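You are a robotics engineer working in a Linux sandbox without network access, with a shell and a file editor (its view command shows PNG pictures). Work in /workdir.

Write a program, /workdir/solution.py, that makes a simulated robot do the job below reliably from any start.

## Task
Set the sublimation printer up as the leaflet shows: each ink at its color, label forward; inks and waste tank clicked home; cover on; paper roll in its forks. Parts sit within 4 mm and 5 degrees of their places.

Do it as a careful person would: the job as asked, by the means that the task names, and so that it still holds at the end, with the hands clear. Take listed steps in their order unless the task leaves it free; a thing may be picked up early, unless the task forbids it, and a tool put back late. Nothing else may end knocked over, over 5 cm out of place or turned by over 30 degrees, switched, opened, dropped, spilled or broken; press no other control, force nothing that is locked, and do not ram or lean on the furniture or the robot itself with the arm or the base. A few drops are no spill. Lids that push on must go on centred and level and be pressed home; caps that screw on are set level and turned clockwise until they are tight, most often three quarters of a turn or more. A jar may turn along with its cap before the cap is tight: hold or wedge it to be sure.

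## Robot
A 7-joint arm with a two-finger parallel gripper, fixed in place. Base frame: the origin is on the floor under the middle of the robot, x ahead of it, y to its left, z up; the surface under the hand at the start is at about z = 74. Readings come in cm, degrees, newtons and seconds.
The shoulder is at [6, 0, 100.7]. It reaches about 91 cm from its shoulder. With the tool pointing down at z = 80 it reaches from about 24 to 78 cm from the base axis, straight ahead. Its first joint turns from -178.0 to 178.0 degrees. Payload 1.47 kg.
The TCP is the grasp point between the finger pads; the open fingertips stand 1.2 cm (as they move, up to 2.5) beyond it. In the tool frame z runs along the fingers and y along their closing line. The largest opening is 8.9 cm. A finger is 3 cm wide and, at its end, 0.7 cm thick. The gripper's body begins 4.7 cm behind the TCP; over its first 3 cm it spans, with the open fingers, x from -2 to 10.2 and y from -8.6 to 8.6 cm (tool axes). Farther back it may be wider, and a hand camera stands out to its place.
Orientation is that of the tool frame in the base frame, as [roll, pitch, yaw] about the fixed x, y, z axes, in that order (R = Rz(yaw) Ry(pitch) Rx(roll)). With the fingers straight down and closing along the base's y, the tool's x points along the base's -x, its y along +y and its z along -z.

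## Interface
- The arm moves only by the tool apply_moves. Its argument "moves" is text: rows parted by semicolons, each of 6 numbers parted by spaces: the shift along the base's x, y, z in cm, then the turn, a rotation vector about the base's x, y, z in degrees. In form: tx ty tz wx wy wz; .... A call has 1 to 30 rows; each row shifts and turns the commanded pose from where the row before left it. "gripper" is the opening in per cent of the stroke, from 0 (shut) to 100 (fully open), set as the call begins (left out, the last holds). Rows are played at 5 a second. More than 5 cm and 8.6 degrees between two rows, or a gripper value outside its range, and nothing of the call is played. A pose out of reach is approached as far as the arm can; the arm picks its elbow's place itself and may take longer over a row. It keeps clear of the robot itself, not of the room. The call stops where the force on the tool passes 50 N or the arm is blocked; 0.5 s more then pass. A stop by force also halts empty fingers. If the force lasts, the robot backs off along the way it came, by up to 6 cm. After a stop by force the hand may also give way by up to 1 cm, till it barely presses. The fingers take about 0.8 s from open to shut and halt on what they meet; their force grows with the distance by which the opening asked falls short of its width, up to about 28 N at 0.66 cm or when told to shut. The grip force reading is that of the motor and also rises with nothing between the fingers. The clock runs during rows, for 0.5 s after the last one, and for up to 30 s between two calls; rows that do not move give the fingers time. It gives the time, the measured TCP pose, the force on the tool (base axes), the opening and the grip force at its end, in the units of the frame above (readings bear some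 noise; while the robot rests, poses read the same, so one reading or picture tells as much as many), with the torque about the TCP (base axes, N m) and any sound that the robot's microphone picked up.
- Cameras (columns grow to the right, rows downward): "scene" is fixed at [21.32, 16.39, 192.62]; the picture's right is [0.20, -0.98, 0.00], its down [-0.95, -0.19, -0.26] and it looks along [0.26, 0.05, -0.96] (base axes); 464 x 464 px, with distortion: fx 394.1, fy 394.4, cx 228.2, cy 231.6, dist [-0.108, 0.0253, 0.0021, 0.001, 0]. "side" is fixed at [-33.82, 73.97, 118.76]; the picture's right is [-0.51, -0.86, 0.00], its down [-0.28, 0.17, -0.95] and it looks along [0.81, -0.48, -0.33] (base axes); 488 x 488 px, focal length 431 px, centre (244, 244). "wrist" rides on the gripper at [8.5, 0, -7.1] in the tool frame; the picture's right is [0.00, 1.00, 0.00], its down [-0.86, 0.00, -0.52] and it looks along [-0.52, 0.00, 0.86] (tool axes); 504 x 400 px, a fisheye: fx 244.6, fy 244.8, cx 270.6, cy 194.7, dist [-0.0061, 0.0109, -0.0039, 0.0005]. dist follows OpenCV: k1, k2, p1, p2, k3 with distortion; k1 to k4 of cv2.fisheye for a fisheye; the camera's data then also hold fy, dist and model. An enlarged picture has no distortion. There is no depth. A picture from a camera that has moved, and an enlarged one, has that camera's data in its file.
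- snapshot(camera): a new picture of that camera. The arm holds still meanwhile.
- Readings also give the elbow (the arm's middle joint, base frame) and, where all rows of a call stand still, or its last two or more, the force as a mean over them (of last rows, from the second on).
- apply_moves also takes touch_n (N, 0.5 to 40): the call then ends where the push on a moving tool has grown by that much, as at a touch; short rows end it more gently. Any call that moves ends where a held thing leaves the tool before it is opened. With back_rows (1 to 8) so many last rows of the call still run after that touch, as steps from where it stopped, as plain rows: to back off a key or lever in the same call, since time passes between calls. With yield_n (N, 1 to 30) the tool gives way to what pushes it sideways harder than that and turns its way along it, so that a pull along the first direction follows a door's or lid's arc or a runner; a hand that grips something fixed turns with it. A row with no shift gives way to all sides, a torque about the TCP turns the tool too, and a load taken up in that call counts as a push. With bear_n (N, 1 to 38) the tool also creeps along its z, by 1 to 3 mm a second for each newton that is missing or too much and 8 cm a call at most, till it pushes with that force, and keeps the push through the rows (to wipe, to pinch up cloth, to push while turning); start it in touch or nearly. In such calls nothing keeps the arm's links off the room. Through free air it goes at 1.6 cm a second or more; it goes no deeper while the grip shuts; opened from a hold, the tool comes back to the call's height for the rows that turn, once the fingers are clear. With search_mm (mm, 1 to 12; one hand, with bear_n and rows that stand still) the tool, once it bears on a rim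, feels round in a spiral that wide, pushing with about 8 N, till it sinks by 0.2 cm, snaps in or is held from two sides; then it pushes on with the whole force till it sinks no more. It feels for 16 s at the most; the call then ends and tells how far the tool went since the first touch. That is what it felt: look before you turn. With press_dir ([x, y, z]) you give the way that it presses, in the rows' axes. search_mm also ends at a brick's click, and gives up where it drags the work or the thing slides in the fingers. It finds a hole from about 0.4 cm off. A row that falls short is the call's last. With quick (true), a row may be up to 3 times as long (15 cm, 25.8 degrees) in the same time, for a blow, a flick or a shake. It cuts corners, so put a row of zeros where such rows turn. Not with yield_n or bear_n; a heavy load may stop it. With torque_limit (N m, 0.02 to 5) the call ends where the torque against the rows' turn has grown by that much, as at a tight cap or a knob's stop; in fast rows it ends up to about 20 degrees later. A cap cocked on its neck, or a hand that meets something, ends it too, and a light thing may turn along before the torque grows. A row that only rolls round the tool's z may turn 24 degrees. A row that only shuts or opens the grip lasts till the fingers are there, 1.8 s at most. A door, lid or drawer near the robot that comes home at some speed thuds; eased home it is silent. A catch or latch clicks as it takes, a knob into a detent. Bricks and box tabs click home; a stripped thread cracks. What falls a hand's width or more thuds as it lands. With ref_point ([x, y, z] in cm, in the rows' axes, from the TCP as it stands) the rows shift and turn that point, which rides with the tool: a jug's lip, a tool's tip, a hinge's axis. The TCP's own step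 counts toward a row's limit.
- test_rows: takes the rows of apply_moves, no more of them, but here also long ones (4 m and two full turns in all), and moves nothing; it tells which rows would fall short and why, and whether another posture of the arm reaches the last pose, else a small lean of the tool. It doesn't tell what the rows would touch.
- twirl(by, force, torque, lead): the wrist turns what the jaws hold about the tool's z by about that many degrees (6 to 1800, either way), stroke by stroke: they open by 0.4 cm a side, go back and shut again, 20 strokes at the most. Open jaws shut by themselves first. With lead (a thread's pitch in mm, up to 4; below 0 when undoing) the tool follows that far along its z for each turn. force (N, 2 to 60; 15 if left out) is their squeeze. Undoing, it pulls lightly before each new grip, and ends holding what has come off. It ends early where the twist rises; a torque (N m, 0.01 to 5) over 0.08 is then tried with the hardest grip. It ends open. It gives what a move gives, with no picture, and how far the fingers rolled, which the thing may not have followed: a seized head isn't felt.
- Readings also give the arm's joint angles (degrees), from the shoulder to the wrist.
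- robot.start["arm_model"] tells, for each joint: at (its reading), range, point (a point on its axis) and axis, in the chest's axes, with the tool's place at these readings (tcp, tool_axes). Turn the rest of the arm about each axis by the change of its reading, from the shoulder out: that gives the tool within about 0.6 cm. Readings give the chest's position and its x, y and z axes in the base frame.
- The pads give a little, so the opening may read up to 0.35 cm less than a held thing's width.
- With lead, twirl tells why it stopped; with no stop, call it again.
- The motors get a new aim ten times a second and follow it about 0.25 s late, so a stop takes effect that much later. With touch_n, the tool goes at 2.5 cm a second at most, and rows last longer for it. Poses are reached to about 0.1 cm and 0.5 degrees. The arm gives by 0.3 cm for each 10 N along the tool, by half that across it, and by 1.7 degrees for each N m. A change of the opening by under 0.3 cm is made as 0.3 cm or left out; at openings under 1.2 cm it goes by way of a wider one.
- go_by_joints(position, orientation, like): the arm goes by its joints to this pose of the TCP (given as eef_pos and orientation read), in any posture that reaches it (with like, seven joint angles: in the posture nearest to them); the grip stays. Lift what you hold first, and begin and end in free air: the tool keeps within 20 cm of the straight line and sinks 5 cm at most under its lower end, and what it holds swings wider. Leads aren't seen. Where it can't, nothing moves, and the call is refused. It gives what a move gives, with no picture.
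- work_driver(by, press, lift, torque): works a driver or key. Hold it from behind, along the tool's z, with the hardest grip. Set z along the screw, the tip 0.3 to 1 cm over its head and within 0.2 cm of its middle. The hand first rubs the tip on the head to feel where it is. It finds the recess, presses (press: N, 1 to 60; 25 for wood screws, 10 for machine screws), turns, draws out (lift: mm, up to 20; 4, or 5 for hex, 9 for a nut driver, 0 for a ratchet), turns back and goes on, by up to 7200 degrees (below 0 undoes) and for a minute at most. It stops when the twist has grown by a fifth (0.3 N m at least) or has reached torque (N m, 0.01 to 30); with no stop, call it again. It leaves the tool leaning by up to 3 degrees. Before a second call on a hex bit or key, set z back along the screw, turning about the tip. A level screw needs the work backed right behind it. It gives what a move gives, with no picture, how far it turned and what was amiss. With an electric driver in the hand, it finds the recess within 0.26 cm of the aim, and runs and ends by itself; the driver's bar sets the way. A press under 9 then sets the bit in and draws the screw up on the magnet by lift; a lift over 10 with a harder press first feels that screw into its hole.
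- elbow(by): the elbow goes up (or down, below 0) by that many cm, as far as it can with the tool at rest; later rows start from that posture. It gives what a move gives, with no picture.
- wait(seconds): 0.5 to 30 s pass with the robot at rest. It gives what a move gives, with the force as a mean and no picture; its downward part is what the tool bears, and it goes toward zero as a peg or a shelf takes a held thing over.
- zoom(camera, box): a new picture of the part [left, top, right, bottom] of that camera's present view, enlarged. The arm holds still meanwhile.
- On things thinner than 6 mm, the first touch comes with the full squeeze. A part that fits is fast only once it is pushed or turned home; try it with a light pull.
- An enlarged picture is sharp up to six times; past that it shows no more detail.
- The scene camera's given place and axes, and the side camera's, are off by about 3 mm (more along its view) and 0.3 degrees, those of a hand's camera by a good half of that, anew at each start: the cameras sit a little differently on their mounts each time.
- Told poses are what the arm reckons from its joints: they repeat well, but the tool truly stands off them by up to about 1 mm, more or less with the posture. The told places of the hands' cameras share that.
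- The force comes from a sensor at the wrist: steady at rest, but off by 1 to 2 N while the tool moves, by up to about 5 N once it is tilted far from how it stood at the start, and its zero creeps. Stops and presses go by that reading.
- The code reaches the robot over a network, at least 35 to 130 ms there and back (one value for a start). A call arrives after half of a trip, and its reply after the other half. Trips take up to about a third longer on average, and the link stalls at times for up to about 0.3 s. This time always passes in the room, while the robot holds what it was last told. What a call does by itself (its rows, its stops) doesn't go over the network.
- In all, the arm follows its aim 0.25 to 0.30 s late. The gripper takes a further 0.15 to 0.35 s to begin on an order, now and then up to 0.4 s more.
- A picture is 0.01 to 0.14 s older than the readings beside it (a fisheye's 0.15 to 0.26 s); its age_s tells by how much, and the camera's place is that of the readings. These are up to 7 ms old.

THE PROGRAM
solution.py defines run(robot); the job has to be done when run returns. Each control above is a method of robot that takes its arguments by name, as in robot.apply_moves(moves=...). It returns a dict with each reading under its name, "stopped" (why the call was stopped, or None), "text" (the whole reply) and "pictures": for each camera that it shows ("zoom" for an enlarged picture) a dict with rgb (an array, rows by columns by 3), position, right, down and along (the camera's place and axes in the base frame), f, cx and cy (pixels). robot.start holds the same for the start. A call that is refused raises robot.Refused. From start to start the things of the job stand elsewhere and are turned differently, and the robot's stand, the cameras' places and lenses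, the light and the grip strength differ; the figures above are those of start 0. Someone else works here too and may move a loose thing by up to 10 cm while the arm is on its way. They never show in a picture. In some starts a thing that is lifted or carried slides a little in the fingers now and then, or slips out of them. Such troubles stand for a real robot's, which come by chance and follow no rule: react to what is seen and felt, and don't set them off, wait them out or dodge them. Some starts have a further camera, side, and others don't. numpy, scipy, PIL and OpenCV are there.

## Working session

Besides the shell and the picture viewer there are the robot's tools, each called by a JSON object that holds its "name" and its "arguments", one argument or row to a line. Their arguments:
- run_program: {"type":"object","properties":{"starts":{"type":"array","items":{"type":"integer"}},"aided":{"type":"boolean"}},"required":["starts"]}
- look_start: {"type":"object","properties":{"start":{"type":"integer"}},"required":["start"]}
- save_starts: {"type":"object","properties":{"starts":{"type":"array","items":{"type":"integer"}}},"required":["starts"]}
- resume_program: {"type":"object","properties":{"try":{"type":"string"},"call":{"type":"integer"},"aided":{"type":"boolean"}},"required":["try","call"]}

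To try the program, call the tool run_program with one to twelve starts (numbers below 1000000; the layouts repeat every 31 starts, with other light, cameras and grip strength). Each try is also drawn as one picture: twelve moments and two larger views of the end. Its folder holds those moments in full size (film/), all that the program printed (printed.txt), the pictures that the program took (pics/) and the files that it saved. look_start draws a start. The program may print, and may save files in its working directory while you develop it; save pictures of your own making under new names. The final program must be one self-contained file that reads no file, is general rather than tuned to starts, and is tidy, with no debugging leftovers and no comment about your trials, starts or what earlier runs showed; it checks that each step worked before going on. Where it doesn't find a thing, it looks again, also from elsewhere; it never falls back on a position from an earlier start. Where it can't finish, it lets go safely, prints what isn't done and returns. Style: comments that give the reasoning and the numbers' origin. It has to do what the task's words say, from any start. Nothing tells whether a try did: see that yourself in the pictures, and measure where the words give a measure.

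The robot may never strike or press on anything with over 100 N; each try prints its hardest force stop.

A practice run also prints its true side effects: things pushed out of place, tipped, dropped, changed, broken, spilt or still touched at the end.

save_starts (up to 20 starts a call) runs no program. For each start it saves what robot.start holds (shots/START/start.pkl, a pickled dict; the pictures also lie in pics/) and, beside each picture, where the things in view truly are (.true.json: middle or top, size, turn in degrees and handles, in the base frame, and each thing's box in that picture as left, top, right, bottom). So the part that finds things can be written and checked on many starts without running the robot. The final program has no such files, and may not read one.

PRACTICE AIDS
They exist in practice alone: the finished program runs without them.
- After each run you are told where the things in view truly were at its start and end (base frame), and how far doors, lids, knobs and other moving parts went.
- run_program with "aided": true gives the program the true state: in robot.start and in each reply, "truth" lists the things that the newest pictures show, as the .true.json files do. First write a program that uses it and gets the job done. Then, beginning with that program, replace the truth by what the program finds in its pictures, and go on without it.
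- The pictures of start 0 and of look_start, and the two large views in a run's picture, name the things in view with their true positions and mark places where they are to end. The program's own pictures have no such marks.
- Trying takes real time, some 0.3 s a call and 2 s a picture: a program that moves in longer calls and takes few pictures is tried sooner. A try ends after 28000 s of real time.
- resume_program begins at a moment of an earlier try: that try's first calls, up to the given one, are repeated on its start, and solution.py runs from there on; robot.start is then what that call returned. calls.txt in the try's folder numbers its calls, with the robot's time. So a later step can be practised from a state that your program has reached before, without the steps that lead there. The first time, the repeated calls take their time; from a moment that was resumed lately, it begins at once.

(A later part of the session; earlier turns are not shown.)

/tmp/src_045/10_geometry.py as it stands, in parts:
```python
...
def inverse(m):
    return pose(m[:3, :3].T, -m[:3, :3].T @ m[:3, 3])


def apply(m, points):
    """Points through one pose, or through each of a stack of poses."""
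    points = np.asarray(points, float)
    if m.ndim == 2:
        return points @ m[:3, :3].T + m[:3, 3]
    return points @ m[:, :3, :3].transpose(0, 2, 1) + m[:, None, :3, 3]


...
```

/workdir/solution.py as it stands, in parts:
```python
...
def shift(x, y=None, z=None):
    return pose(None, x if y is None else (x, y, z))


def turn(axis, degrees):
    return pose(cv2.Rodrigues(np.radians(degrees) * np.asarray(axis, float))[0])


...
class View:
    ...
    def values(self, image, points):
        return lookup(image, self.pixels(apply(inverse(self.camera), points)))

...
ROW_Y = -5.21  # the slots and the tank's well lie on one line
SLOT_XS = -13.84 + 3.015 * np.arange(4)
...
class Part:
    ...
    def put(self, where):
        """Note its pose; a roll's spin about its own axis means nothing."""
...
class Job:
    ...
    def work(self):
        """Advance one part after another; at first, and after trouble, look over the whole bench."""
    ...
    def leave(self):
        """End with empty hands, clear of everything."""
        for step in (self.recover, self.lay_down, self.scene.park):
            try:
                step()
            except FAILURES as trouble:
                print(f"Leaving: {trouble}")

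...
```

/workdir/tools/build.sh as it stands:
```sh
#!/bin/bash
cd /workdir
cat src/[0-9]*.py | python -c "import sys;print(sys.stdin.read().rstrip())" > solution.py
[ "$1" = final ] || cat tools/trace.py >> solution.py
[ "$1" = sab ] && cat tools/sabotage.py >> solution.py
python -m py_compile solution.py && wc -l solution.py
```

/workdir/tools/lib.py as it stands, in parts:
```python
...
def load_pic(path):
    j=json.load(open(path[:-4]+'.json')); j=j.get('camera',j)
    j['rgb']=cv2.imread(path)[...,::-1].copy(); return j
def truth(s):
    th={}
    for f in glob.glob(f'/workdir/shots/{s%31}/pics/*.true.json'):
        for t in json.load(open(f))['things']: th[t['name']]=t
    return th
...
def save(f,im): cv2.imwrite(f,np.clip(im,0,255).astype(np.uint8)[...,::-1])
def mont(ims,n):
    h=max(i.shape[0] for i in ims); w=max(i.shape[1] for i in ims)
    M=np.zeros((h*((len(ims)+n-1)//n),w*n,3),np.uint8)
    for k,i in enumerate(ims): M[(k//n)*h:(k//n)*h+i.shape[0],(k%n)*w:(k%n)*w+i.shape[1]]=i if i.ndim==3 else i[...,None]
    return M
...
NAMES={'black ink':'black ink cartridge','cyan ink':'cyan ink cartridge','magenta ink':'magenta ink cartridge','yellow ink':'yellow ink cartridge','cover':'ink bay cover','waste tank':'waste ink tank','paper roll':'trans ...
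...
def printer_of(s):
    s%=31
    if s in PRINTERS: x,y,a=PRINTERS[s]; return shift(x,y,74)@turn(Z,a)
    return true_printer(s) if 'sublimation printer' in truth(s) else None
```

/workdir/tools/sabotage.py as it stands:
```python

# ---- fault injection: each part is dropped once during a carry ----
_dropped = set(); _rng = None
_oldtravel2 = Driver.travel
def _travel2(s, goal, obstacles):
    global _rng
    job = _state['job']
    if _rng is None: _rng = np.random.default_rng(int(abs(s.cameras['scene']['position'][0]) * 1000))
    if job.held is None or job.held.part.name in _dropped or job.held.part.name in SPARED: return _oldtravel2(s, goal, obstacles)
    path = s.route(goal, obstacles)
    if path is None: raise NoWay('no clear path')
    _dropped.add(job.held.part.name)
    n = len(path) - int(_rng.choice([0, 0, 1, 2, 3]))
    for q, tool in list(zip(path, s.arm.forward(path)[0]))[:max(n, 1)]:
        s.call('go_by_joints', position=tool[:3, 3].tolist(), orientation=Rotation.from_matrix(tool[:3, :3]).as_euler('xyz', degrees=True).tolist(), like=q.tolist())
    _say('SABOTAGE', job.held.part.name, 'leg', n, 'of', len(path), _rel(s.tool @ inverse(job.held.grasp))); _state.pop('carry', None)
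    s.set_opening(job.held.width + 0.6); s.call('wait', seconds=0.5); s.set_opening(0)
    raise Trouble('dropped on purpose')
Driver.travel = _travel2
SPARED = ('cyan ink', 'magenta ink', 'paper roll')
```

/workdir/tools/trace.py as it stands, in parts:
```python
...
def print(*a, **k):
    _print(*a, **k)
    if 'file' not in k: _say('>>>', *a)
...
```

```bash
cd /workdir; tools/build.sh; awk 'length>120' src/*.py; cat >> solution.py <<'E'

import base64 as _b64
def _resume(robot):
    import pickle
    now = robot.start
    fake = SimpleNamespace(start=pickle.loads(_b64.b64decode(_S)))
    job = Job(fake); job.driver.robot = robot; job.driver.reading = now
    sc = job.scene
    sc.printer = shift(63.3,-19,74)@turn(Z,-90); sc.measured=True
    for i,p in enumerate(sc.parts[:4]):
        p.home=shift(SLOT_XS[i],ROW_Y,7.6)
        if i<3: p.put(sc.printer@p.home); p.done=p.felt_home=True
    job.work(); job.leave()
    print([p.name for p in sc.parts if not p.done])
_run=_resume
E
python - <<'E'
import base64,pickle,numpy as np
s=pickle.load(open('/workdir/shots/97/start.pkl','rb'))
for p in s['pictures'].values(): p['rgb']=np.zeros(p['rgb'].shape[:2]+(0,),np.uint8)
open('/workdir/solution.py','a').write('_S=%r\n'%base64.b64encode(pickle.dumps(s)))
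E
```

```text
2098 solution.py
```

{"name": "resume_program", "arguments": {
  "try": "045_start97",
  "call": 347
}}

```text
start 97: the program ran to its end; ended at 923 s after 218 calls; force stops 0; side effects: none; picture: runs/047_start97/film.png
truly, at the start (base frame, cm): ink bay cover middle [75.0, 12.9, 76.9], turned 133.0 degrees; transfer paper roll middle [70.0, -55.8, 77.7], turned -19.0 degrees; waste ink tank middle [59.6, -43.0, 76.9], turned -7.0 degrees; black ink cartridge middle [44.6, 14.7, 75.1], turned -84.0 degrees; cyan ink cartridge middle [53.2, 6.8, 75.1], turned 77.0 degrees; magenta ink cartridge middle [45.6, -18.8, 75.1], turned 115.0 degrees; yellow ink cartridge middle [63.5, 13.8, 75.1], turned 90.0 degrees; sublimation printer middle [63.3, -19.0, 81.8], turned -90.0 degrees
truly, at the end (base frame, cm): ink bay cover middle [58.0, -9.8, 87.7], turned 90.0 degrees; transfer paper roll middle [70.5, -19.1, 88.2], turned 90.0 degrees; waste ink tank middle [58.1, -31.5, 84.4], turned 90.0 degrees; black ink cartridge middle [58.1, -5.2, 85.0], turned -90.0 degrees; cyan ink cartridge middle [58.1, -8.2, 85.0], turned -90.0 degrees; magenta ink cartridge middle [58.1, -11.2, 85.0], turned -90.0 degrees; yellow ink cartridge middle [58.1, -14.2, 85.0], turned -90.0 degrees
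[]
```

```bash
cd /workdir; grep 'label\|PLAN\|>>>' runs/047_start97/log.txt | cut -c1-150; tools/build.sh final; awk 'length>120' solution.py; grep -c '_say\|_resume\|pickle' solution.py; rm -rf /tmp/src_048; cp -r src /tmp/src_048; cp solution.py /tmp/final_048.py
```

```text
[596]   label True [-28.93   8.17   1.02   0.81  -0.59  -0.  ]
[596] PLAN yellow ink 147 cost 5.3 w 5.0 lean 0/0 drop 0.0 [ 1.75 -1.47 11.8   0.5  -0.87  0.  ] [  2.  40.   6.  81.  -4.  59. -45.] [-26.  23.   4. 
[651] PLAN yellow ink 8 cost 3.8 w 5.0 lean 30/60 drop 2.3 home [-40.   9.   7. 115.  36.  48. -87.] [  9.  17.  -0. 107. -60.  81. -57.]
[695]   label True [-4.82 -5.42  9.47  0.35 -0.72 -0.16]
[721] PLAN cover 69 cost 1.9 w 6.8 lean 15/15 drop 0.0 home [ 11.  50.   5.  66. -20.  58.  71.] [ -7.  11.   2. 107. -18.  61.  94.]
[780] PLAN waste tank 48 cost 2.6 w 5.0 lean 0/0 drop 1.4 home [-42.  53.   6.  57.  -5.  71.  61.] [-34.  29.   4.  85.  -2.  66. -30.]
[850] PLAN paper roll 58 cost 2.8 w 5.0 lean 33/33 drop 0.0 home [-38.  66.  -8.  46.   7.  36. 153.] [-25.  46.  -7.  53.  38.  87.  51.]
[923] >>> []
2015 solution.py
0
```

{"name": "run_program", "arguments": {
  "starts": [102,103,104,105,106,107]
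}}

```text
start 102: the program ran to its end; ended at 743 s after 459 calls; force stops 0; side effects: none; picture: runs/048_start102/film.png
truly, at the start (base frame, cm): ink bay cover middle [63.4, 8.3, 76.9], turned 146.0 degrees; transfer paper roll middle [52.8, -47.8, 77.7], turned 22.0 degrees; waste ink tank middle [31.0, -33.3, 76.9], turned -67.0 degrees; black ink cartridge middle [58.2, 18.5, 75.1], turned 0.0 degrees; cyan ink cartridge middle [46.4, 6.6, 75.1], turned 20.0 degrees; magenta ink cartridge middle [30.0, -8.8, 75.1], turned 42.0 degrees; yellow ink cartridge middle [38.3, 21.3, 75.1], turned -129.0 degrees; sublimation printer middle [48.3, -19.0, 81.8], turned -90.0 degrees; leaflet middle [81.7, -19.0, 97.3], turned -90.0 degrees
truly, at the end (base frame, cm): ink bay cover middle [43.2, -9.6, 87.7], turned 90.0 degrees; transfer paper roll middle [55.5, -18.9, 88.2], turned 90.0 degrees; waste ink tank middle [43.1, -31.5, 84.4], turned -90.0 degrees; black ink cartridge middle [43.1, -5.2, 85.0], turned -90.0 degrees; cyan ink cartridge middle [43.1, -8.2, 85.0], turned -90.0 degrees; magenta ink cartridge middle [43.1, -11.2, 85.0], turned -91.0 degrees; yellow ink cartridge middle [43.1, -14.2, 85.0], turned -90.0 degrees
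cyan ink: stopped in row 4: the held thing left the tool; the commanded pose is now the measured one
The printer is set up.

start 103: the program ran to its end; ended at 681 s after 417 calls; force stops 0; side effects: none; picture: runs/048_start103/film.png
truly, at the start (base frame, cm): ink bay cover middle [30.3, 63.9, 76.9], turned 71.0 degrees; transfer paper roll middle [81.2, 15.6, 77.7], turned 44.0 degrees; waste ink tank middle [65.4, 12.5, 76.9], turned 170.0 degrees; black ink cartridge middle [11.2, 59.6, 75.1], turned 156.0 degrees; cyan ink cartridge middle [32.8, 23.8, 75.1], turned -127.0 degrees; magenta ink cartridge middle [13.0, 48.1, 75.1], turned 38.0 degrees; yellow ink cartridge middle [23.5, 45.2, 75.1], turned -1.0 degrees; sublimation printer middle [47.6, 34.9, 81.8], turned -45.0 degrees
truly, at the end (base frame, cm): ink bay cover middle [37.3, 37.9, 87.7], turned 135.0 degrees; transfer paper roll middle [52.8, 39.9, 88.2], turned 135.0 degrees; waste ink tank middle [52.7, 22.4, 84.4], turned 135.0 degrees; black ink cartridge middle [34.1, 40.9, 85.1], turned -45.0 degrees; cyan ink cartridge middle [36.3, 38.8, 85.0], turned -45.0 degrees; magenta ink cartridge middle [38.4, 36.7, 85.0], turned -45.0 degrees; yellow ink cartridge middle [40.5, 34.6, 85.0], turned -45.0 degrees
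The printer is set up.

start 104: the program ran to its end; ended at 711 s after 445 calls; force stops 0; side effects: none; picture: runs/048_start104/film.png
truly, at the start (base frame, cm): ink bay cover middle [38.5, 52.7, 76.9], turned -45.0 degrees; transfer paper roll middle [81.3, 6.3, 77.7], turned 47.0 degrees; waste ink tank middle [59.6, -1.5, 76.9], turned -62.0 degrees; black ink cartridge middle [18.4, 37.8, 75.1], turned -69.0 degrees; cyan ink cartridge middle [34.7, 38.6, 75.1], turned 65.0 degrees; magenta ink cartridge middle [37.0, 21.1, 75.1], turned 36.0 degrees; yellow ink cartridge middle [26.1, 47.0, 75.1], turned -10.0 degrees; sublimation printer middle [58.2, 24.3, 81.8], turned -45.0 degrees
truly, at the end (base frame, cm): ink bay cover middle [47.9, 27.2, 87.7], turned -45.0 degrees; transfer paper roll middle [63.3, 29.4, 88.2], turned 135.0 degrees; waste ink tank middle [63.4, 11.8, 84.4], turned -45.0 degrees; black ink cartridge middle [44.8, 30.3, 85.0], turned -45.0 degrees; cyan ink cartridge middle [46.9, 28.2, 85.0], turned -45.0 degrees; magenta ink cartridge middle [49.0, 26.1, 85.1], turned -45.0 degrees; yellow ink cartridge middle [51.1, 24.0, 85.1], turned -45.0 degrees
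waste tank: the fingers didn't shut on it as planned
The printer is set up.

start 105: the program ran to its end; ended at 702 s after 422 calls; force stops 0; side effects: none; picture: runs/048_start105/film.png
truly, at the start (base frame, cm): ink bay cover middle [36.0, 55.5, 76.9], turned -26.0 degrees; transfer paper roll middle [78.8, -5.0, 76.8], turned -128.0 degrees; waste ink tank middle [70.0, 14.7, 76.9], turned 14.0 degrees; black ink cartridge middle [27.7, 48.8, 75.1], turned 131.0 degrees; cyan ink cartridge middle [20.1, 28.9, 75.1], turned 149.0 degrees; magenta ink cartridge middle [9.8, 46.0, 75.1], turned 141.0 degrees; yellow ink cartridge middle [21.1, 42.4, 75.1], turned 12.0 degrees
truly, at the end (base frame, cm): ink bay cover middle [37.3, 30.6, 87.7], turned -45.0 degrees; transfer paper roll middle [52.7, 32.9, 88.2], turned -45.0 degrees; waste ink tank middle [52.8, 15.3, 84.4], turned -45.0 degrees; black ink cartridge middle [34.1, 33.9, 85.0], turned -45.0 degrees; cyan ink cartridge middle [36.3, 31.7, 85.0], turned -45.0 degrees; magenta ink cartridge middle [38.4, 29.6, 85.0], turned -45.0 degrees; yellow ink cartridge middle [40.5, 27.5, 85.0], turned -45.0 degrees
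The printer is set up.

start 106: the program ran to its end; ended at 876 s after 507 calls; force stops 0; side effects: none; picture: runs/048_start106/film.png
truly, at the start (base frame, cm): ink bay cover middle [39.7, 63.5, 76.9], turned 63.0 degrees; transfer paper roll middle [73.2, -6.5, 77.7], turned 21.0 degrees; waste ink tank middle [43.0, 7.1, 76.9], turned -19.0 degrees; black ink cartridge middle [26.2, 38.2, 75.1], turned 68.0 degrees; cyan ink cartridge middle [21.8, 49.8, 75.1], turned -119.0 degrees; magenta ink cartridge middle [21.5, 26.7, 75.1], turned -61.0 degrees; yellow ink cartridge middle [34.0, 46.3, 75.1], turned 139.0 degrees; sublimation printer middle [51.1, 24.3, 81.8], turned -45.0 degrees
truly, at the end (base frame, cm): ink bay cover middle [40.8, 27.1, 87.7], turned -45.0 degrees; transfer paper roll middle [56.2, 29.4, 88.2], turned 135.0 degrees; waste ink tank middle [56.3, 11.7, 84.4], turned -45.0 degrees; black ink cartridge middle [37.7, 30.3, 85.0], turned -45.0 degrees; cyan ink cartridge middle [39.8, 28.2, 85.0], turned -45.0 degrees; magenta ink cartridge middle [41.9, 26.1, 85.0], turned -45.0 degrees; yellow ink cartridge middle [44.0, 24.0, 85.1], turned -45.0 degrees
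magenta ink: it isn't where it was
The printer is set up.

start 107: the program ran to its end; ended at 2091 s after 1560 calls; force stops 0; side effects: pr magenta on the floor; picture: runs/048_start107/film.png
truly, at the start (base frame, cm): ink bay cover middle [43.3, 61.4, 76.9], turned -138.0 degrees; transfer paper roll middle [87.2, 6.7, 77.7], turned 63.0 degrees; waste ink tank middle [56.8, 1.6, 76.9], turned -119.0 degrees; black ink cartridge middle [46.9, 49.3, 75.1], turned 161.0 degrees; cyan ink cartridge middle [33.9, 21.4, 75.1], turned -20.0 degrees; magenta ink cartridge middle [20.4, 34.5, 75.1], turned 24.0 degrees; yellow ink cartridge middle [37.7, 40.4, 75.1], turned -81.0 degrees; sublimation printer middle [58.2, 24.3, 81.8], turned -45.0 degrees
truly, at the end (base frame, cm): ink bay cover middle [43.3, 61.4, 76.9], turned -138.0 degrees; transfer paper roll middle [87.2, 6.7, 77.7], turned 63.0 degrees; waste ink tank middle [56.8, 1.6, 76.9], turned -119.0 degrees; black ink cartridge middle [44.7, 30.3, 85.1], turned -45.0 degrees; cyan ink cartridge middle [46.9, 28.2, 85.0], turned -45.0 degrees; magenta ink cartridge middle [10.1, 29.5, 1.1], turned -162.0 degrees; yellow ink cartridge middle [51.1, 24.0, 85.0], turned -45.0 degrees
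black ink: stopped in row 4: the held thing left the tool; the commanded pose is now the measured one
black ink: the fingers didn't shut on it as planned
black ink: the held thing left the tool; the commanded pose is now the measured one
magenta ink: the held thing left the tool; the commanded pose is now the measured one
magenta ink: it isn't to be seen
magenta ink: it isn't to be seen
magenta ink: it isn't to be seen
magenta ink: it isn't to be seen
magenta ink: it isn't to be seen
magenta ink: it isn't to be seen
magenta ink: it isn't to be seen
magenta ink: it isn't to be seen
magenta ink: it isn't to be seen
magenta ink: it isn't to be seen
magenta ink: it isn't to be seen
magenta ink: it isn't to be seen
magenta ink: it isn't to be seen
magenta ink: it isn't to be seen
magenta ink: it isn't to be seen
magenta ink: it isn't to be seen
Not done: magenta ink, cover, waste tank, paper roll
```

```bash
cd /workdir; python - <<'E'
import glob,json,numpy as np
for f in sorted(glob.glob('/workdir/runs/048_start107/pics/*_zoom.json'),key=lambda f:int(f.split('/')[-1].split('_')[0]))[:75]:
    j=json.load(open(f)); j=j.get('camera',j); p=np.array(j['position'])
    print(f.split('/')[-1].split('_')[0]+('S' if p[2]>180 else str(p.round().astype(int).tolist())),end=' ')
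E
echo; head -8 runs/048_start107/printed.txt | cut -c1-100; awk '$1>=255 && $1<=300' runs/048_start107/calls.txt | tr '\n' ';'; echo; grep -h -B3 'held thing left the tool; the' runs/03[012]*/log.txt runs/02[5-9]*/log.txt 2>/dev/null | grep -A0 'carried' | cut -c1-150 | head -30
```

```text
006S 011[35, 27, 106] 016[48, 8, 106] 021[61, 1, 106] 024S 025S 026S 027S 028S 030S 031S 038[30, 40, 90] 045[39, 52, 91] 063S 064S 065S 066S 067S 068S 069S 075[30, 40, 90] 082[38, 52, 91] 099S 100S 101S 102S 103S 104S 105S 111[21, 42, 90] 117[28, 54, 91] 137[55, 27, 97] 146[45, 26, 105] 153[58, 18, 106] 169S 170S 171S 172S 173S 174S 175S 181[34, 36, 95] 189[37, 31, 88] 206[64, 26, 94] 216[65, 31, 105] 224[57, 19, 106] 239[56, 19, 92] 247[47, 9, 104] 269[46, 1, 95] 276[46, 16, 88] 292[53, 24, 95] 302[45, 26, 105] 312[59, 17, 105] 328[36, 39, 93] 338[45, 49, 104] 358[20, 49, 95] 367[19, 35, 95] 381S 382S 383S 384S 385S 386S 387S 388S 390S 391S 392S 393S 394S 395S 399[29, 29, 107] 402[29, 32, 107] 405[39, 25, 107] 408[39, 18, 109] 
black ink: stopped in row 4: the held thing left the tool; the commanded pose is now the measured on
black ink: the fingers didn't shut on it as planned
black ink: the held thing left the tool; the commanded pose is now the measured one
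magenta ink: the held thing left the tool; the commanded pose is now the measured one
magenta ink: it isn't to be seen
magenta ink: it isn't to be seen
magenta ink: it isn't to be seen
magenta ink: it isn't to be seen
255 470.6 s go_by_joints;256 472.0 s go_by_joints;257 473.0 s go_by_joints;258 474.1 s wait;259 474.2 s zoom;260 475.6 s go_by_joints;261 477.1 s apply_moves;262 478.4 s apply_moves;263 480.8 s apply_moves;264 482.1 s apply_moves;265 483.2 s apply_moves;266 484.7 s apply_moves;267 486.3 s go_by_joints;268 487.4 s wait;269 487.5 s zoom;270 491.4 s apply_moves;271 493.1 s go_by_joints;272 494.8 s go_by_joints;273 496.5 s go_by_joints;274 498.1 s go_by_joints;275 499.8 s go_by_joints;276 500.7 s apply_moves;277 501.8 s wait;278 501.9 s zoom;279 503.9 s apply_moves;280 505.3 s apply_moves;281 508.8 s apply_moves;282 510.1 s apply_moves;283 511.4 s apply_moves;284 513.2 s apply_moves;285 514.4 s apply_moves;286 515.7 s apply_moves;287 517.4 s go_by_joints;288 518.8 s go_by_joints;289 520.4 s go_by_joints;290 521.8 s go_by_joints;291 523.2 s go_by_joints;292 524.3 s wait;293 524.4 s zoom;294 527.9 s apply_moves;295 529.1 s apply_moves;296 532.9 s apply_moves;297 534.1 s apply_moves;298 535.8 s apply_moves;299 537.3 s apply_moves;300 539.1 s go_by_joints;
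[2254]     carried (0, 6, 20)
--
[2463]     carried (-2, 2, 19) (-2, -1, 22)
--
[492]     carried (-34, -8, 18) (-29, -8, 20) (-24, -7, 23)
--
[632]     carried (-27, -17, 23) (-23, -14, 24)
--
[465]     carried (0, 2, 19) (-1, 0, 19)
--
[139]     carried (-22, -8, 20) (-17, -7, 20) (-12, -7, 20) (-7, -6, 20) (-2, -5, 20) (4, -5, 20) (4, -5, 16)
--
[141]     carried (4, -5, 16)
--
[628]     carried (-32, 16, 11) (-28, 13, 24) (-24, 9, 24)
--
[129]     carried (-7, -20, 18) (-6, -15, 20) (-5, -10, 21) (-4, -4, 22) (-3, 1, 23) (-1, 6, 24)
--
[352]     carried (-34, -10, 11)
--
[519]     carried (-28, 3, 19) (-23, 4, 20) (-17, 4, 21) (-11, 5, 22) (-6, 5, 23) (0, 6, 24) (0, 6, 16)
--
[267]     carried (3, -4, 17)
```

```bash
cd /workdir; awk '$1>=358 && $1<=388' runs/048_start107/calls.txt | tr '\n' ';'; python - <<'E'
exec(open('/workdir/tools/lib.py').read())
ims=[load_pic(f'/workdir/runs/048_start107/pics/{n}_zoom.png')['rgb'] for n in (358,367)]
ims.append(cv2.imread('/workdir/runs/048_start107/film/00_0s.png')[...,::-1])
save('/tmp/a.png',mont([cv2.resize(i,(440,440)) for i in ims],3))
E
```

```text
358 619.9 s go_by_joints;359 622.4 s go_by_joints;360 623.6 s wait;361 623.7 s zoom;362 625.4 s go_by_joints;363 626.5 s wait;364 626.6 s zoom;365 629.2 s go_by_joints;366 630.3 s wait;367 630.5 s zoom;368 633.0 s go_by_joints;369 634.1 s wait;370 634.2 s zoom;371 637.7 s go_by_joints;372 638.8 s wait;373 639.0 s zoom;374 641.7 s go_by_joints;375 643.2 s go_by_joints;376 644.3 s wait;377 644.4 s zoom;378 646.3 s go_by_joints;379 647.4 s wait;380 647.5 s zoom;381 650.8 s go_by_joints;382 651.9 s wait;383 652.1 s zoom;384 655.3 s go_by_joints;385 656.4 s wait;386 656.5 s zoom;387 658.6 s go_by_joints;388 659.7 s wait;
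```

View /tmp/a.png

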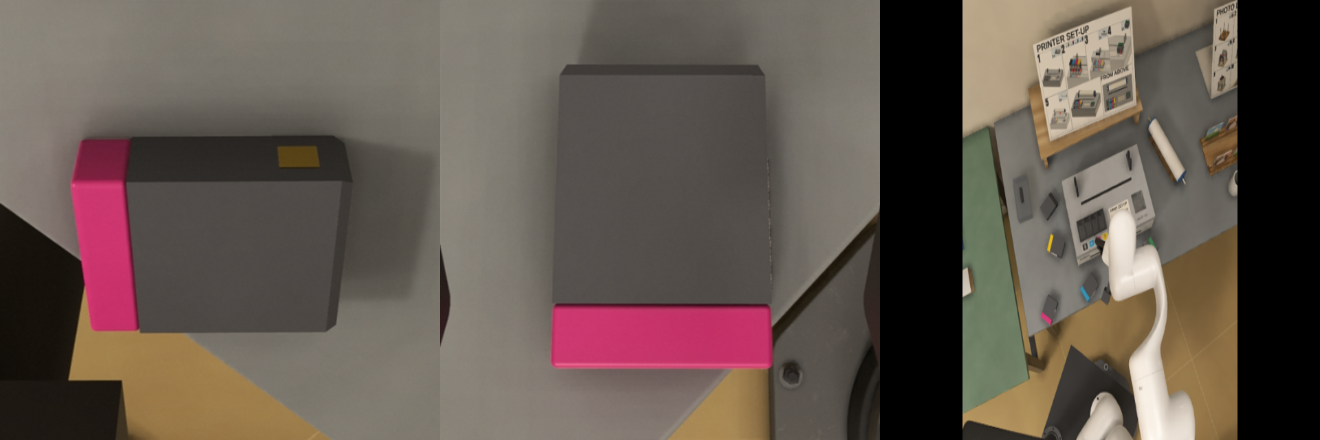

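```bash
cd /workdir; awk '$1>=316 && $1<=346' runs/048_start107/calls.txt | tr '\n' ';'; echo; cat > /tmp/c107.py <<'E'
exec(open('/workdir/tools/lib.py').read())
np.set_printoptions(precision=1,suppress=True,linewidth=200)
for s in range(31):
    th=truth(s); P=printer_of(s)
    if P is None: continue
    L=[apply(inverse(P),th[NAMES[n]]['centre']) for n in NAMES if NAMES[n] in th and n!='cradle']
    print(s,[(round(l[0]),round(l[1])) for l in L if l[1]<-15],end='; ')
E
python /tmp/c107.py; echo; grep -h -A1 'SET_DOWN' runs/03[012]*/log.txt | grep carried | awk '{gsub(/[(),]/,""); if ($4<-14) print}' | cut -c1-170 | head -24; cat /tmp/slips.py | head -30
```

```text
316 559.9 s apply_moves;317 561.4 s apply_moves;318 562.3 s apply_moves;319 564.5 s apply_moves;320 567.2 s go_by_joints;321 568.4 s wait;322 568.5 s zoom;323 573.5 s apply_moves;324 575.1 s go_by_joints;325 576.7 s go_by_joints;326 578.3 s go_by_joints;327 579.9 s go_by_joints;328 580.8 s apply_moves;329 582.0 s wait;330 582.1 s zoom;331 584.0 s apply_moves;332 585.2 s apply_moves;333 588.7 s apply_moves;334 590.0 s apply_moves;335 591.3 s apply_moves;336 593.3 s apply_moves;337 594.6 s apply_moves;338 596.0 s apply_moves;339 597.1 s go_by_joints;340 598.3 s wait;341 600.0 s apply_moves;342 601.7 s go_by_joints;343 604.5 s go_by_joints;344 604.6 s zoom;345 605.0 s zoom;346 605.2 s zoom;
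0 [(-5, -19), (-15, -18), (5, -18)]; 1 [(-29, -17), (-16, -18), (16, -17)]; 2 [(-28, -18), (-15, -18)]; 3 [(-25, -18)]; 4 [(-34, -19), (0, -18)]; 5 [(-10, -16), (12, -18)]; 6 [(-19, -18), (-30, -15), (-4, -17)]; 7 [(-20, -17), (27, -17)]; 8 [(-24, -17), (-6, -17)]; 9 [(-10, -18), (14, -17)]; 10 [(-3, -18), (-34, -15)]; 11 [(-38, -19), (-13, -17), (19, -17)]; 12 [(-21, -18)]; 13 [(-23, -19), (6, -18)]; 14 [(-15, -19), (-34, -20), (15, -17)]; 15 [(-12, -17), (17, -18)]; 16 [(-15, -17), (14, -17)]; 17 [(-16, -18)]; 18 [(-11, -17), (-34, -21)]; 19 [(3, -19), (-7, -18)]; 20 [(8, -20), (-17, -17)]; 21 [(-38, -17), (-10, -19)]; 22 [(-36, -15)]; 23 [(-16, -17), (20, -18)]; 24 [(-5, -17), (-16, -19), (-36, -17), (20, -17)]; 25 []; 26 [(-7, -18), (-25, -16)]; 27 [(-15, -17)]; 28 [(-8, -17), (-24, -20), (20, -17)]; 29 [(-18, -21), (3, -17), (-28, -16)]; 30 [(-15, -18), (0, -20), (28, -18)]; 
[96]     carried -26 -17 19 -23 -14 21 -19 -11 23 -15 -8 25 -12 -5 27 -12 -5 19
[507]     carried 4 -17 17 4 -15 17 4 -13 17 4 -12 17 4 -10 17 4 -8 17 5 -7 17 5 -5 16
[702]     carried 27 -15 18 22 -12 20 17 -8 22 13 -5 24 13 -5 20
[625]     carried 17 -18 18 15 -14 20 14 -10 22 13 -5 24 13 -5 20
[389]     carried -11 -19 20 -10 -16 20 -8 -13 21 -7 -10 21 -5 -7 22 -4 -4 22 -2 -1 23 -1 2 23 1 5 24 1 5 16
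[176]     carried -16 -18 18 -12 -15 19 -7 -12 21 -2 -8 22 3 -5 23 3 -5 16
[577]     carried 20 -18 22 18 -14 24 15 -9 26 13 -5 28 13 -5 20
[294]     carried -16 -19 19 -12 -16 20 -8 -13 21 -4 -10 22 0 -7 23 4 -5 24 4 -5 16
[414]     carried -35 -15 15 -30 -14 17 -25 -12 19 -20 -10 21 -15 -9 23 -11 -7 25 -6 -5 27 -6 -5 23
[118]     carried -4 -16 16 -1 -13 16 2 -9 16 5 -6 16
[296]     carried -24 -15 14 -19 -12 18 -14 -9 23 -9 -5 27 -9 -5 23
[371]     carried -35 -15 14 -30 -14 17 -26 -12 19 -21 -10 21 -16 -9 23 -11 -7 25 -6 -5 27 -6 -5 23
[194]     carried -9 -18 20 -7 -13 20 -6 -8 20 -4 -4 20 -2 1 20 -1 6 20 -1 6 15
[620]     carried 20 -17 18 17 -13 20 15 -9 22 12 -5 24 12 -5 20
[668]     carried 23 -21 18 20 -17 20 18 -13 21 15 -9 23 13 -5 24 13 -5 20
[171]     carried -18 -22 15 -16 -20 15 -13 -18 16 -11 -15 17 -8 -13 18 -6 -11 18 -3 -8 19 0 -6 20 2 -4 20 2 -4 16
[640]     carried 24 -15 15 20 -12 23 16 -8 23 13 -5 23 13 -5 20
[241]     carried -5 -19 15 -2 -14 16 1 -9 18 3 -4 20 4 -4 16
[512]     carried 5 -20 18 6 -15 20 6 -10 22 6 -4 24 6 -4 16
[558]     carried 16 -18 22 15 -13 23 14 -9 24 12 -5 24 13 -5 20
import re,glob,collections
st=collections.defaultdict(lambda:[0,0,0])
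runs=0
for f in sorted(glob.glob('/workdir/runs/0[23]*/log.txt')):
    if '/029' in f: continue
    L=open(f).read().split('\n'); key=None; ev=[]
    for l in L:
        m=re.search(r'PLAN (.*?) \d+ cost \S+ w (\S+) lean (\d+)/(\d+)',l)
        if m: key=(m.group(1).split()[-1],m.group(2),round(int(m.group(3))/15)*15,'home' if 'home' in l else 'stage'); ev.append([key,0,0]); lifted=False
        if 'SET_DOWN' in l: lifted=True
        if ev and re.search('>>> .*(left the tool|in the fingers)',l): ev[-1][2 if lifted else 1]=1
    if not any(e[1] or e[2] for e in ev): continue
    runs+=1
    for k,a,b in ev: st[k][0]+=1; st[k][1]+=a; st[k][2]+=b
print(runs)
for k,v in sorted(st.items()): print(k,v)
```

```bash
cd /workdir && ls && cmp solution.py /tmp/final_048.py && echo same && wc -l src/* && grep -n "def " src/90_job* | head -80
```

```text
__pycache__
pics
runs
shots
solution.py
src
start0
tools
same
    14 src/00_header.py
   123 src/10_geometry.py
   141 src/20_arm.py
   103 src/30_shapes.py
   270 src/40_vision.py
   184 src/50_things.py
   227 src/60_robot.py
   234 src/70_plans.py
   422 src/80_scene.py
   297 src/90_job.py
  2015 total
14:    def __init__(self, robot):
20:    def hold(self, grasp):
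25:    def let_go(self, where):
33:    def gripping(self):
37:    def check_grip(self):
41:    def rise(self, least=0.0):
54:    def fingertips_to(self, tips, costs, part, height):
62:    def roll_out(self, part):
76:    def take(self, part, view):
113:    def look_in_hand(self):
125:    def carry(self, goals):
133:    def lower(self, plan, end):
149:    def set_down(self, goals):
174:    def put_back(self):
183:    def press(self, part):
211:    def advance(self, part):
234:    def recover(self):
244:    def next_part(self):
250:    def work(self):
276:    def leave(self):
284:    def lay_down(self):
292:def run(robot):
```

{"name": "run_program", "arguments": {
  "starts": [108,109,110,111]
}}

```text
start 108: the program ran to its end; ended at 1021 s after 603 calls; force stops 0; side effects: none; picture: runs/049_start108/film.png
truly, at the start (base frame, cm): ink bay cover middle [38.6, 71.3, 76.9], turned -76.0 degrees; transfer paper roll middle [65.8, 17.2, 76.8], turned -148.0 degrees; waste ink tank middle [46.3, 9.9, 76.9], turned -132.0 degrees; black ink cartridge middle [11.7, 52.7, 75.1], turned 109.0 degrees; cyan ink cartridge middle [27.0, 30.7, 75.1], turned -97.0 degrees; magenta ink cartridge middle [21.2, 57.1, 75.1], turned -60.0 degrees; yellow ink cartridge middle [31.4, 54.4, 75.1], turned -105.0 degrees; sublimation printer middle [47.6, 34.9, 81.8], turned -45.0 degrees
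truly, at the end (base frame, cm): ink bay cover middle [37.3, 37.9, 87.7], turned -45.0 degrees; transfer paper roll middle [52.7, 40.0, 88.2], turned -45.0 degrees; waste ink tank middle [52.7, 22.4, 84.4], turned -45.0 degrees; black ink cartridge middle [34.1, 40.9, 85.0], turned -45.0 degrees; cyan ink cartridge middle [36.3, 38.8, 85.0], turned -45.0 degrees; magenta ink cartridge middle [38.4, 36.7, 85.0], turned -45.0 degrees; yellow ink cartridge middle [40.5, 34.6, 85.0], turned -45.0 degrees
magenta ink: the held thing left the tool; the commanded pose is now the measured one
magenta ink: it can't be set down the way it is held
cover: it doesn't lie as planned
The printer is set up.

start 109: the program ran to its end; ended at 693 s after 446 calls; force stops 0; side effects: none; picture: runs/049_start109/film.png
truly, at the start (base frame, cm): ink bay cover middle [29.2, 65.4, 76.9], turned -84.0 degrees; transfer paper roll middle [66.9, 23.1, 77.7], turned 42.0 degrees; waste ink tank middle [42.2, 16.8, 76.9], turned 29.0 degrees; black ink cartridge middle [21.1, 48.8, 75.1], turned 33.0 degrees; cyan ink cartridge middle [16.7, 59.0, 75.1], turned 38.0 degrees; magenta ink cartridge middle [21.4, 36.5, 75.1], turned 124.0 degrees; yellow ink cartridge middle [7.8, 54.2, 75.1], turned 25.0 degrees; sublimation printer middle [44.1, 38.4, 81.8], turned -45.0 degrees
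truly, at the end (base frame, cm): ink bay cover middle [33.9, 41.2, 87.7], turned -45.0 degrees; transfer paper roll middle [49.2, 43.5, 88.2], turned 135.0 degrees; waste ink tank middle [49.2, 25.9, 84.4], turned -45.0 degrees; black ink cartridge middle [30.6, 44.5, 85.0], turned -45.0 degrees; cyan ink cartridge middle [32.7, 42.4, 85.0], turned -45.0 degrees; magenta ink cartridge middle [34.8, 40.2, 85.0], turned -45.0 degrees; yellow ink cartridge middle [37.0, 38.1, 85.0], turned -45.0 degrees
magenta ink: stopped in row 4: the held thing left the tool; the commanded pose is now the measured one
waste tank: stopped in row 7: the held thing left the tool; the commanded pose is now the measured one
The printer is set up.

start 110: the program ran to its end; ended at 710 s after 427 calls; force stops 0; side effects: none; picture: runs/049_start110/film.png
truly, at the start (base frame, cm): ink bay cover middle [64.5, 23.6, 76.9], turned 113.0 degrees; transfer paper roll middle [48.4, -45.0, 77.7], turned 7.0 degrees; waste ink tank middle [50.2, -29.7, 76.9], turned 69.0 degrees; black ink cartridge middle [30.7, 12.0, 75.1], turned -10.0 degrees; cyan ink cartridge middle [46.7, 34.8, 75.1], turned 71.0 degrees; magenta ink cartridge middle [38.4, 31.7, 75.1], turned 83.0 degrees; yellow ink cartridge middle [51.9, 24.1, 75.1], turned -130.0 degrees; sublimation printer middle [48.3, -4.0, 81.8], turned -90.0 degrees; leaflet middle [82.2, -4.6, 97.3], turned -90.0 degrees
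truly, at the end (base frame, cm): ink bay cover middle [43.1, 5.3, 87.7], turned 90.0 degrees; transfer paper roll middle [55.5, -3.9, 88.2], turned 90.0 degrees; waste ink tank middle [43.1, -16.5, 84.4], turned 90.0 degrees; black ink cartridge middle [43.1, 9.8, 85.0], turned -90.0 degrees; cyan ink cartridge middle [43.1, 6.8, 85.0], turned -90.0 degrees; magenta ink cartridge middle [43.1, 3.8, 85.0], turned -90.0 degrees; yellow ink cartridge middle [43.1, 0.8, 85.0], turned -90.0 degrees
The printer is set up.

start 111: the program ran to its end; ended at 674 s after 417 calls; force stops 0; side effects: none; picture: runs/049_start111/film.png
truly, at the start (base frame, cm): ink bay cover middle [25.8, 63.7, 76.9], turned -5.0 degrees; transfer paper roll middle [77.1, 19.4, 77.7], turned 54.0 degrees; waste ink tank middle [56.4, 18.0, 76.9], turned 32.0 degrees; black ink cartridge middle [23.8, 34.0, 75.1], turned -72.0 degrees; cyan ink cartridge middle [20.0, 50.0, 75.1], turned -101.0 degrees; magenta ink cartridge middle [5.2, 48.1, 75.1], turned 82.0 degrees; yellow ink cartridge middle [9.6, 57.7, 75.1], turned -8.0 degrees
truly, at the end (base frame, cm): ink bay cover middle [33.9, 41.3, 87.7], turned -45.0 degrees; transfer paper roll middle [49.2, 43.6, 88.2], turned 135.0 degrees; waste ink tank middle [49.2, 25.9, 84.4], turned 135.0 degrees; black ink cartridge middle [30.6, 44.5, 85.0], turned -45.0 degrees; cyan ink cartridge middle [32.7, 42.4, 85.0], turned -45.0 degrees; magenta ink cartridge middle [34.9, 40.2, 85.0], turned -45.0 degrees; yellow ink cartridge middle [37.0, 38.1, 85.0], turned -45.0 degrees
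The printer is set up.
```

```bash
cd /workdir && cmp solution.py /tmp/final_048.py && echo same && ls runs | tail -12 && cat > /tmp/chk.py <<'E'
import numpy as np
# end poses as told after the tries; printer pose from the start (111: the printer was hidden, so it is fitted from roll+tank)
runs={
108:((47.6,34.9,-45),dict(cover=(37.3,37.9,87.7,-45),roll=(52.7,40.0,88.2,-45),tank=(52.7,22.4,84.4,-45),K=(34.1,40.9,85,-45),C=(36.3,38.8,85,-45),M=(38.4,36.7,85,-45),Y=(40.5,34.6,85,-45))),
109:((44.1,38.4,-45),dict(cover=(33.9,41.2,87.7,-45),roll=(49.2,43.5,88.2,135),tank=(49.2,25.9,84.4,-45),K=(30.6,44.5,85,-45),C=(32.7,42.4,85,-45),M=(34.8,40.2,85,-45),Y=(37.0,38.1,85,-45))),
110:((48.3,-4.0,-90),dict(cover=(43.1,5.3,87.7,90),roll=(55.5,-3.9,88.2,90),tank=(43.1,-16.5,84.4,90),K=(43.1,9.8,85,-90),C=(43.1,6.8,85,-90),M=(43.1,3.8,85,-90),Y=(43.1,0.8,85,-90))),
111:(None,dict(cover=(33.9,41.3,87.7,-45),roll=(49.2,43.6,88.2,135),tank=(49.2,25.9,84.4,135),K=(30.6,44.5,85,-45),C=(32.7,42.4,85,-45),M=(34.9,40.2,85,-45),Y=(37.0,38.1,85,-45)))}
for s,(p,d) in runs.items():
    if p is None:
        A=np.array([[7.2,0],[0,0]])
        ref=np.array([[0,7.2],[12.45,-5.2]]); got=np.array([d['roll'][:2],d['tank'][:2]])
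        a=np.degrees(np.arctan2(*(got[1]-got[0])[::-1])-np.arctan2(*(ref[1]-ref[0])[::-1]))
        c,si=np.cos(np.radians(a)),np.sin(np.radians(a)); o=got[0]-np.array([[c,-si],[si,c]])@ref[0]; p=(*o,a)
    c,si=np.cos(np.radians(p[2])),np.sin(np.radians(p[2])); R=np.array([[c,-si],[si,c]])
    print(s,np.round(p,1),{k:(*np.round(R.T@(np.array(v[:2])-p[:2]),1).tolist(),v[2],round((v[3]-p[2]+180)%360-180)) for k,v in d.items()})
E
python /tmp/chk.py
```

```text
same
045_start99
047_start97
048_start102
048_start103
048_start104
048_start105
048_start106
048_start107
049_start108
049_start109
049_start110
049_start111
108 [ 47.6  34.9 -45. ] {'cover': (-9.4, -5.2, 87.7, 0), 'roll': (0.0, 7.2, 88.2, 0), 'tank': (12.4, -5.2, 84.4, 0), 'K': (-13.8, -5.3, 85, 0), 'C': (-10.7, -5.2, 85, 0), 'M': (-7.8, -5.2, 85, 0), 'Y': (-4.8, -5.2, 85, 0)}
109 [ 44.1  38.4 -45. ] {'cover': (-9.2, -5.2, 87.7, 0), 'roll': (0.0, 7.2, 88.2, -180), 'tank': (12.4, -5.2, 84.4, 0), 'K': (-13.9, -5.2, 85, 0), 'C': (-10.9, -5.2, 85, 0), 'M': (-7.8, -5.3, 85, 0), 'Y': (-4.8, -5.2, 85, 0)}
110 [ 48.3  -4.  -90. ] {'cover': (-9.3, -5.2, 87.7, -180), 'roll': (-0.1, 7.2, 88.2, -180), 'tank': (12.5, -5.2, 84.4, -180), 'K': (-13.8, -5.2, 85, 0), 'C': (-10.8, -5.2, 85, 0), 'M': (-7.8, -5.2, 85, 0), 'Y': (-4.8, -5.2, 85, 0)}
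111 [ 44.1  38.5 -45.1] {'cover': (-9.2, -5.3, 87.7, 0), 'roll': (-0.0, 7.2, 88.2, -180), 'tank': (12.5, -5.3, 84.4, -180), 'K': (-13.8, -5.3, 85, 0), 'C': (-10.8, -5.3, 85, 0), 'M': (-7.7, -5.3, 85, 0), 'Y': (-4.7, -5.3, 85, 0)}
```

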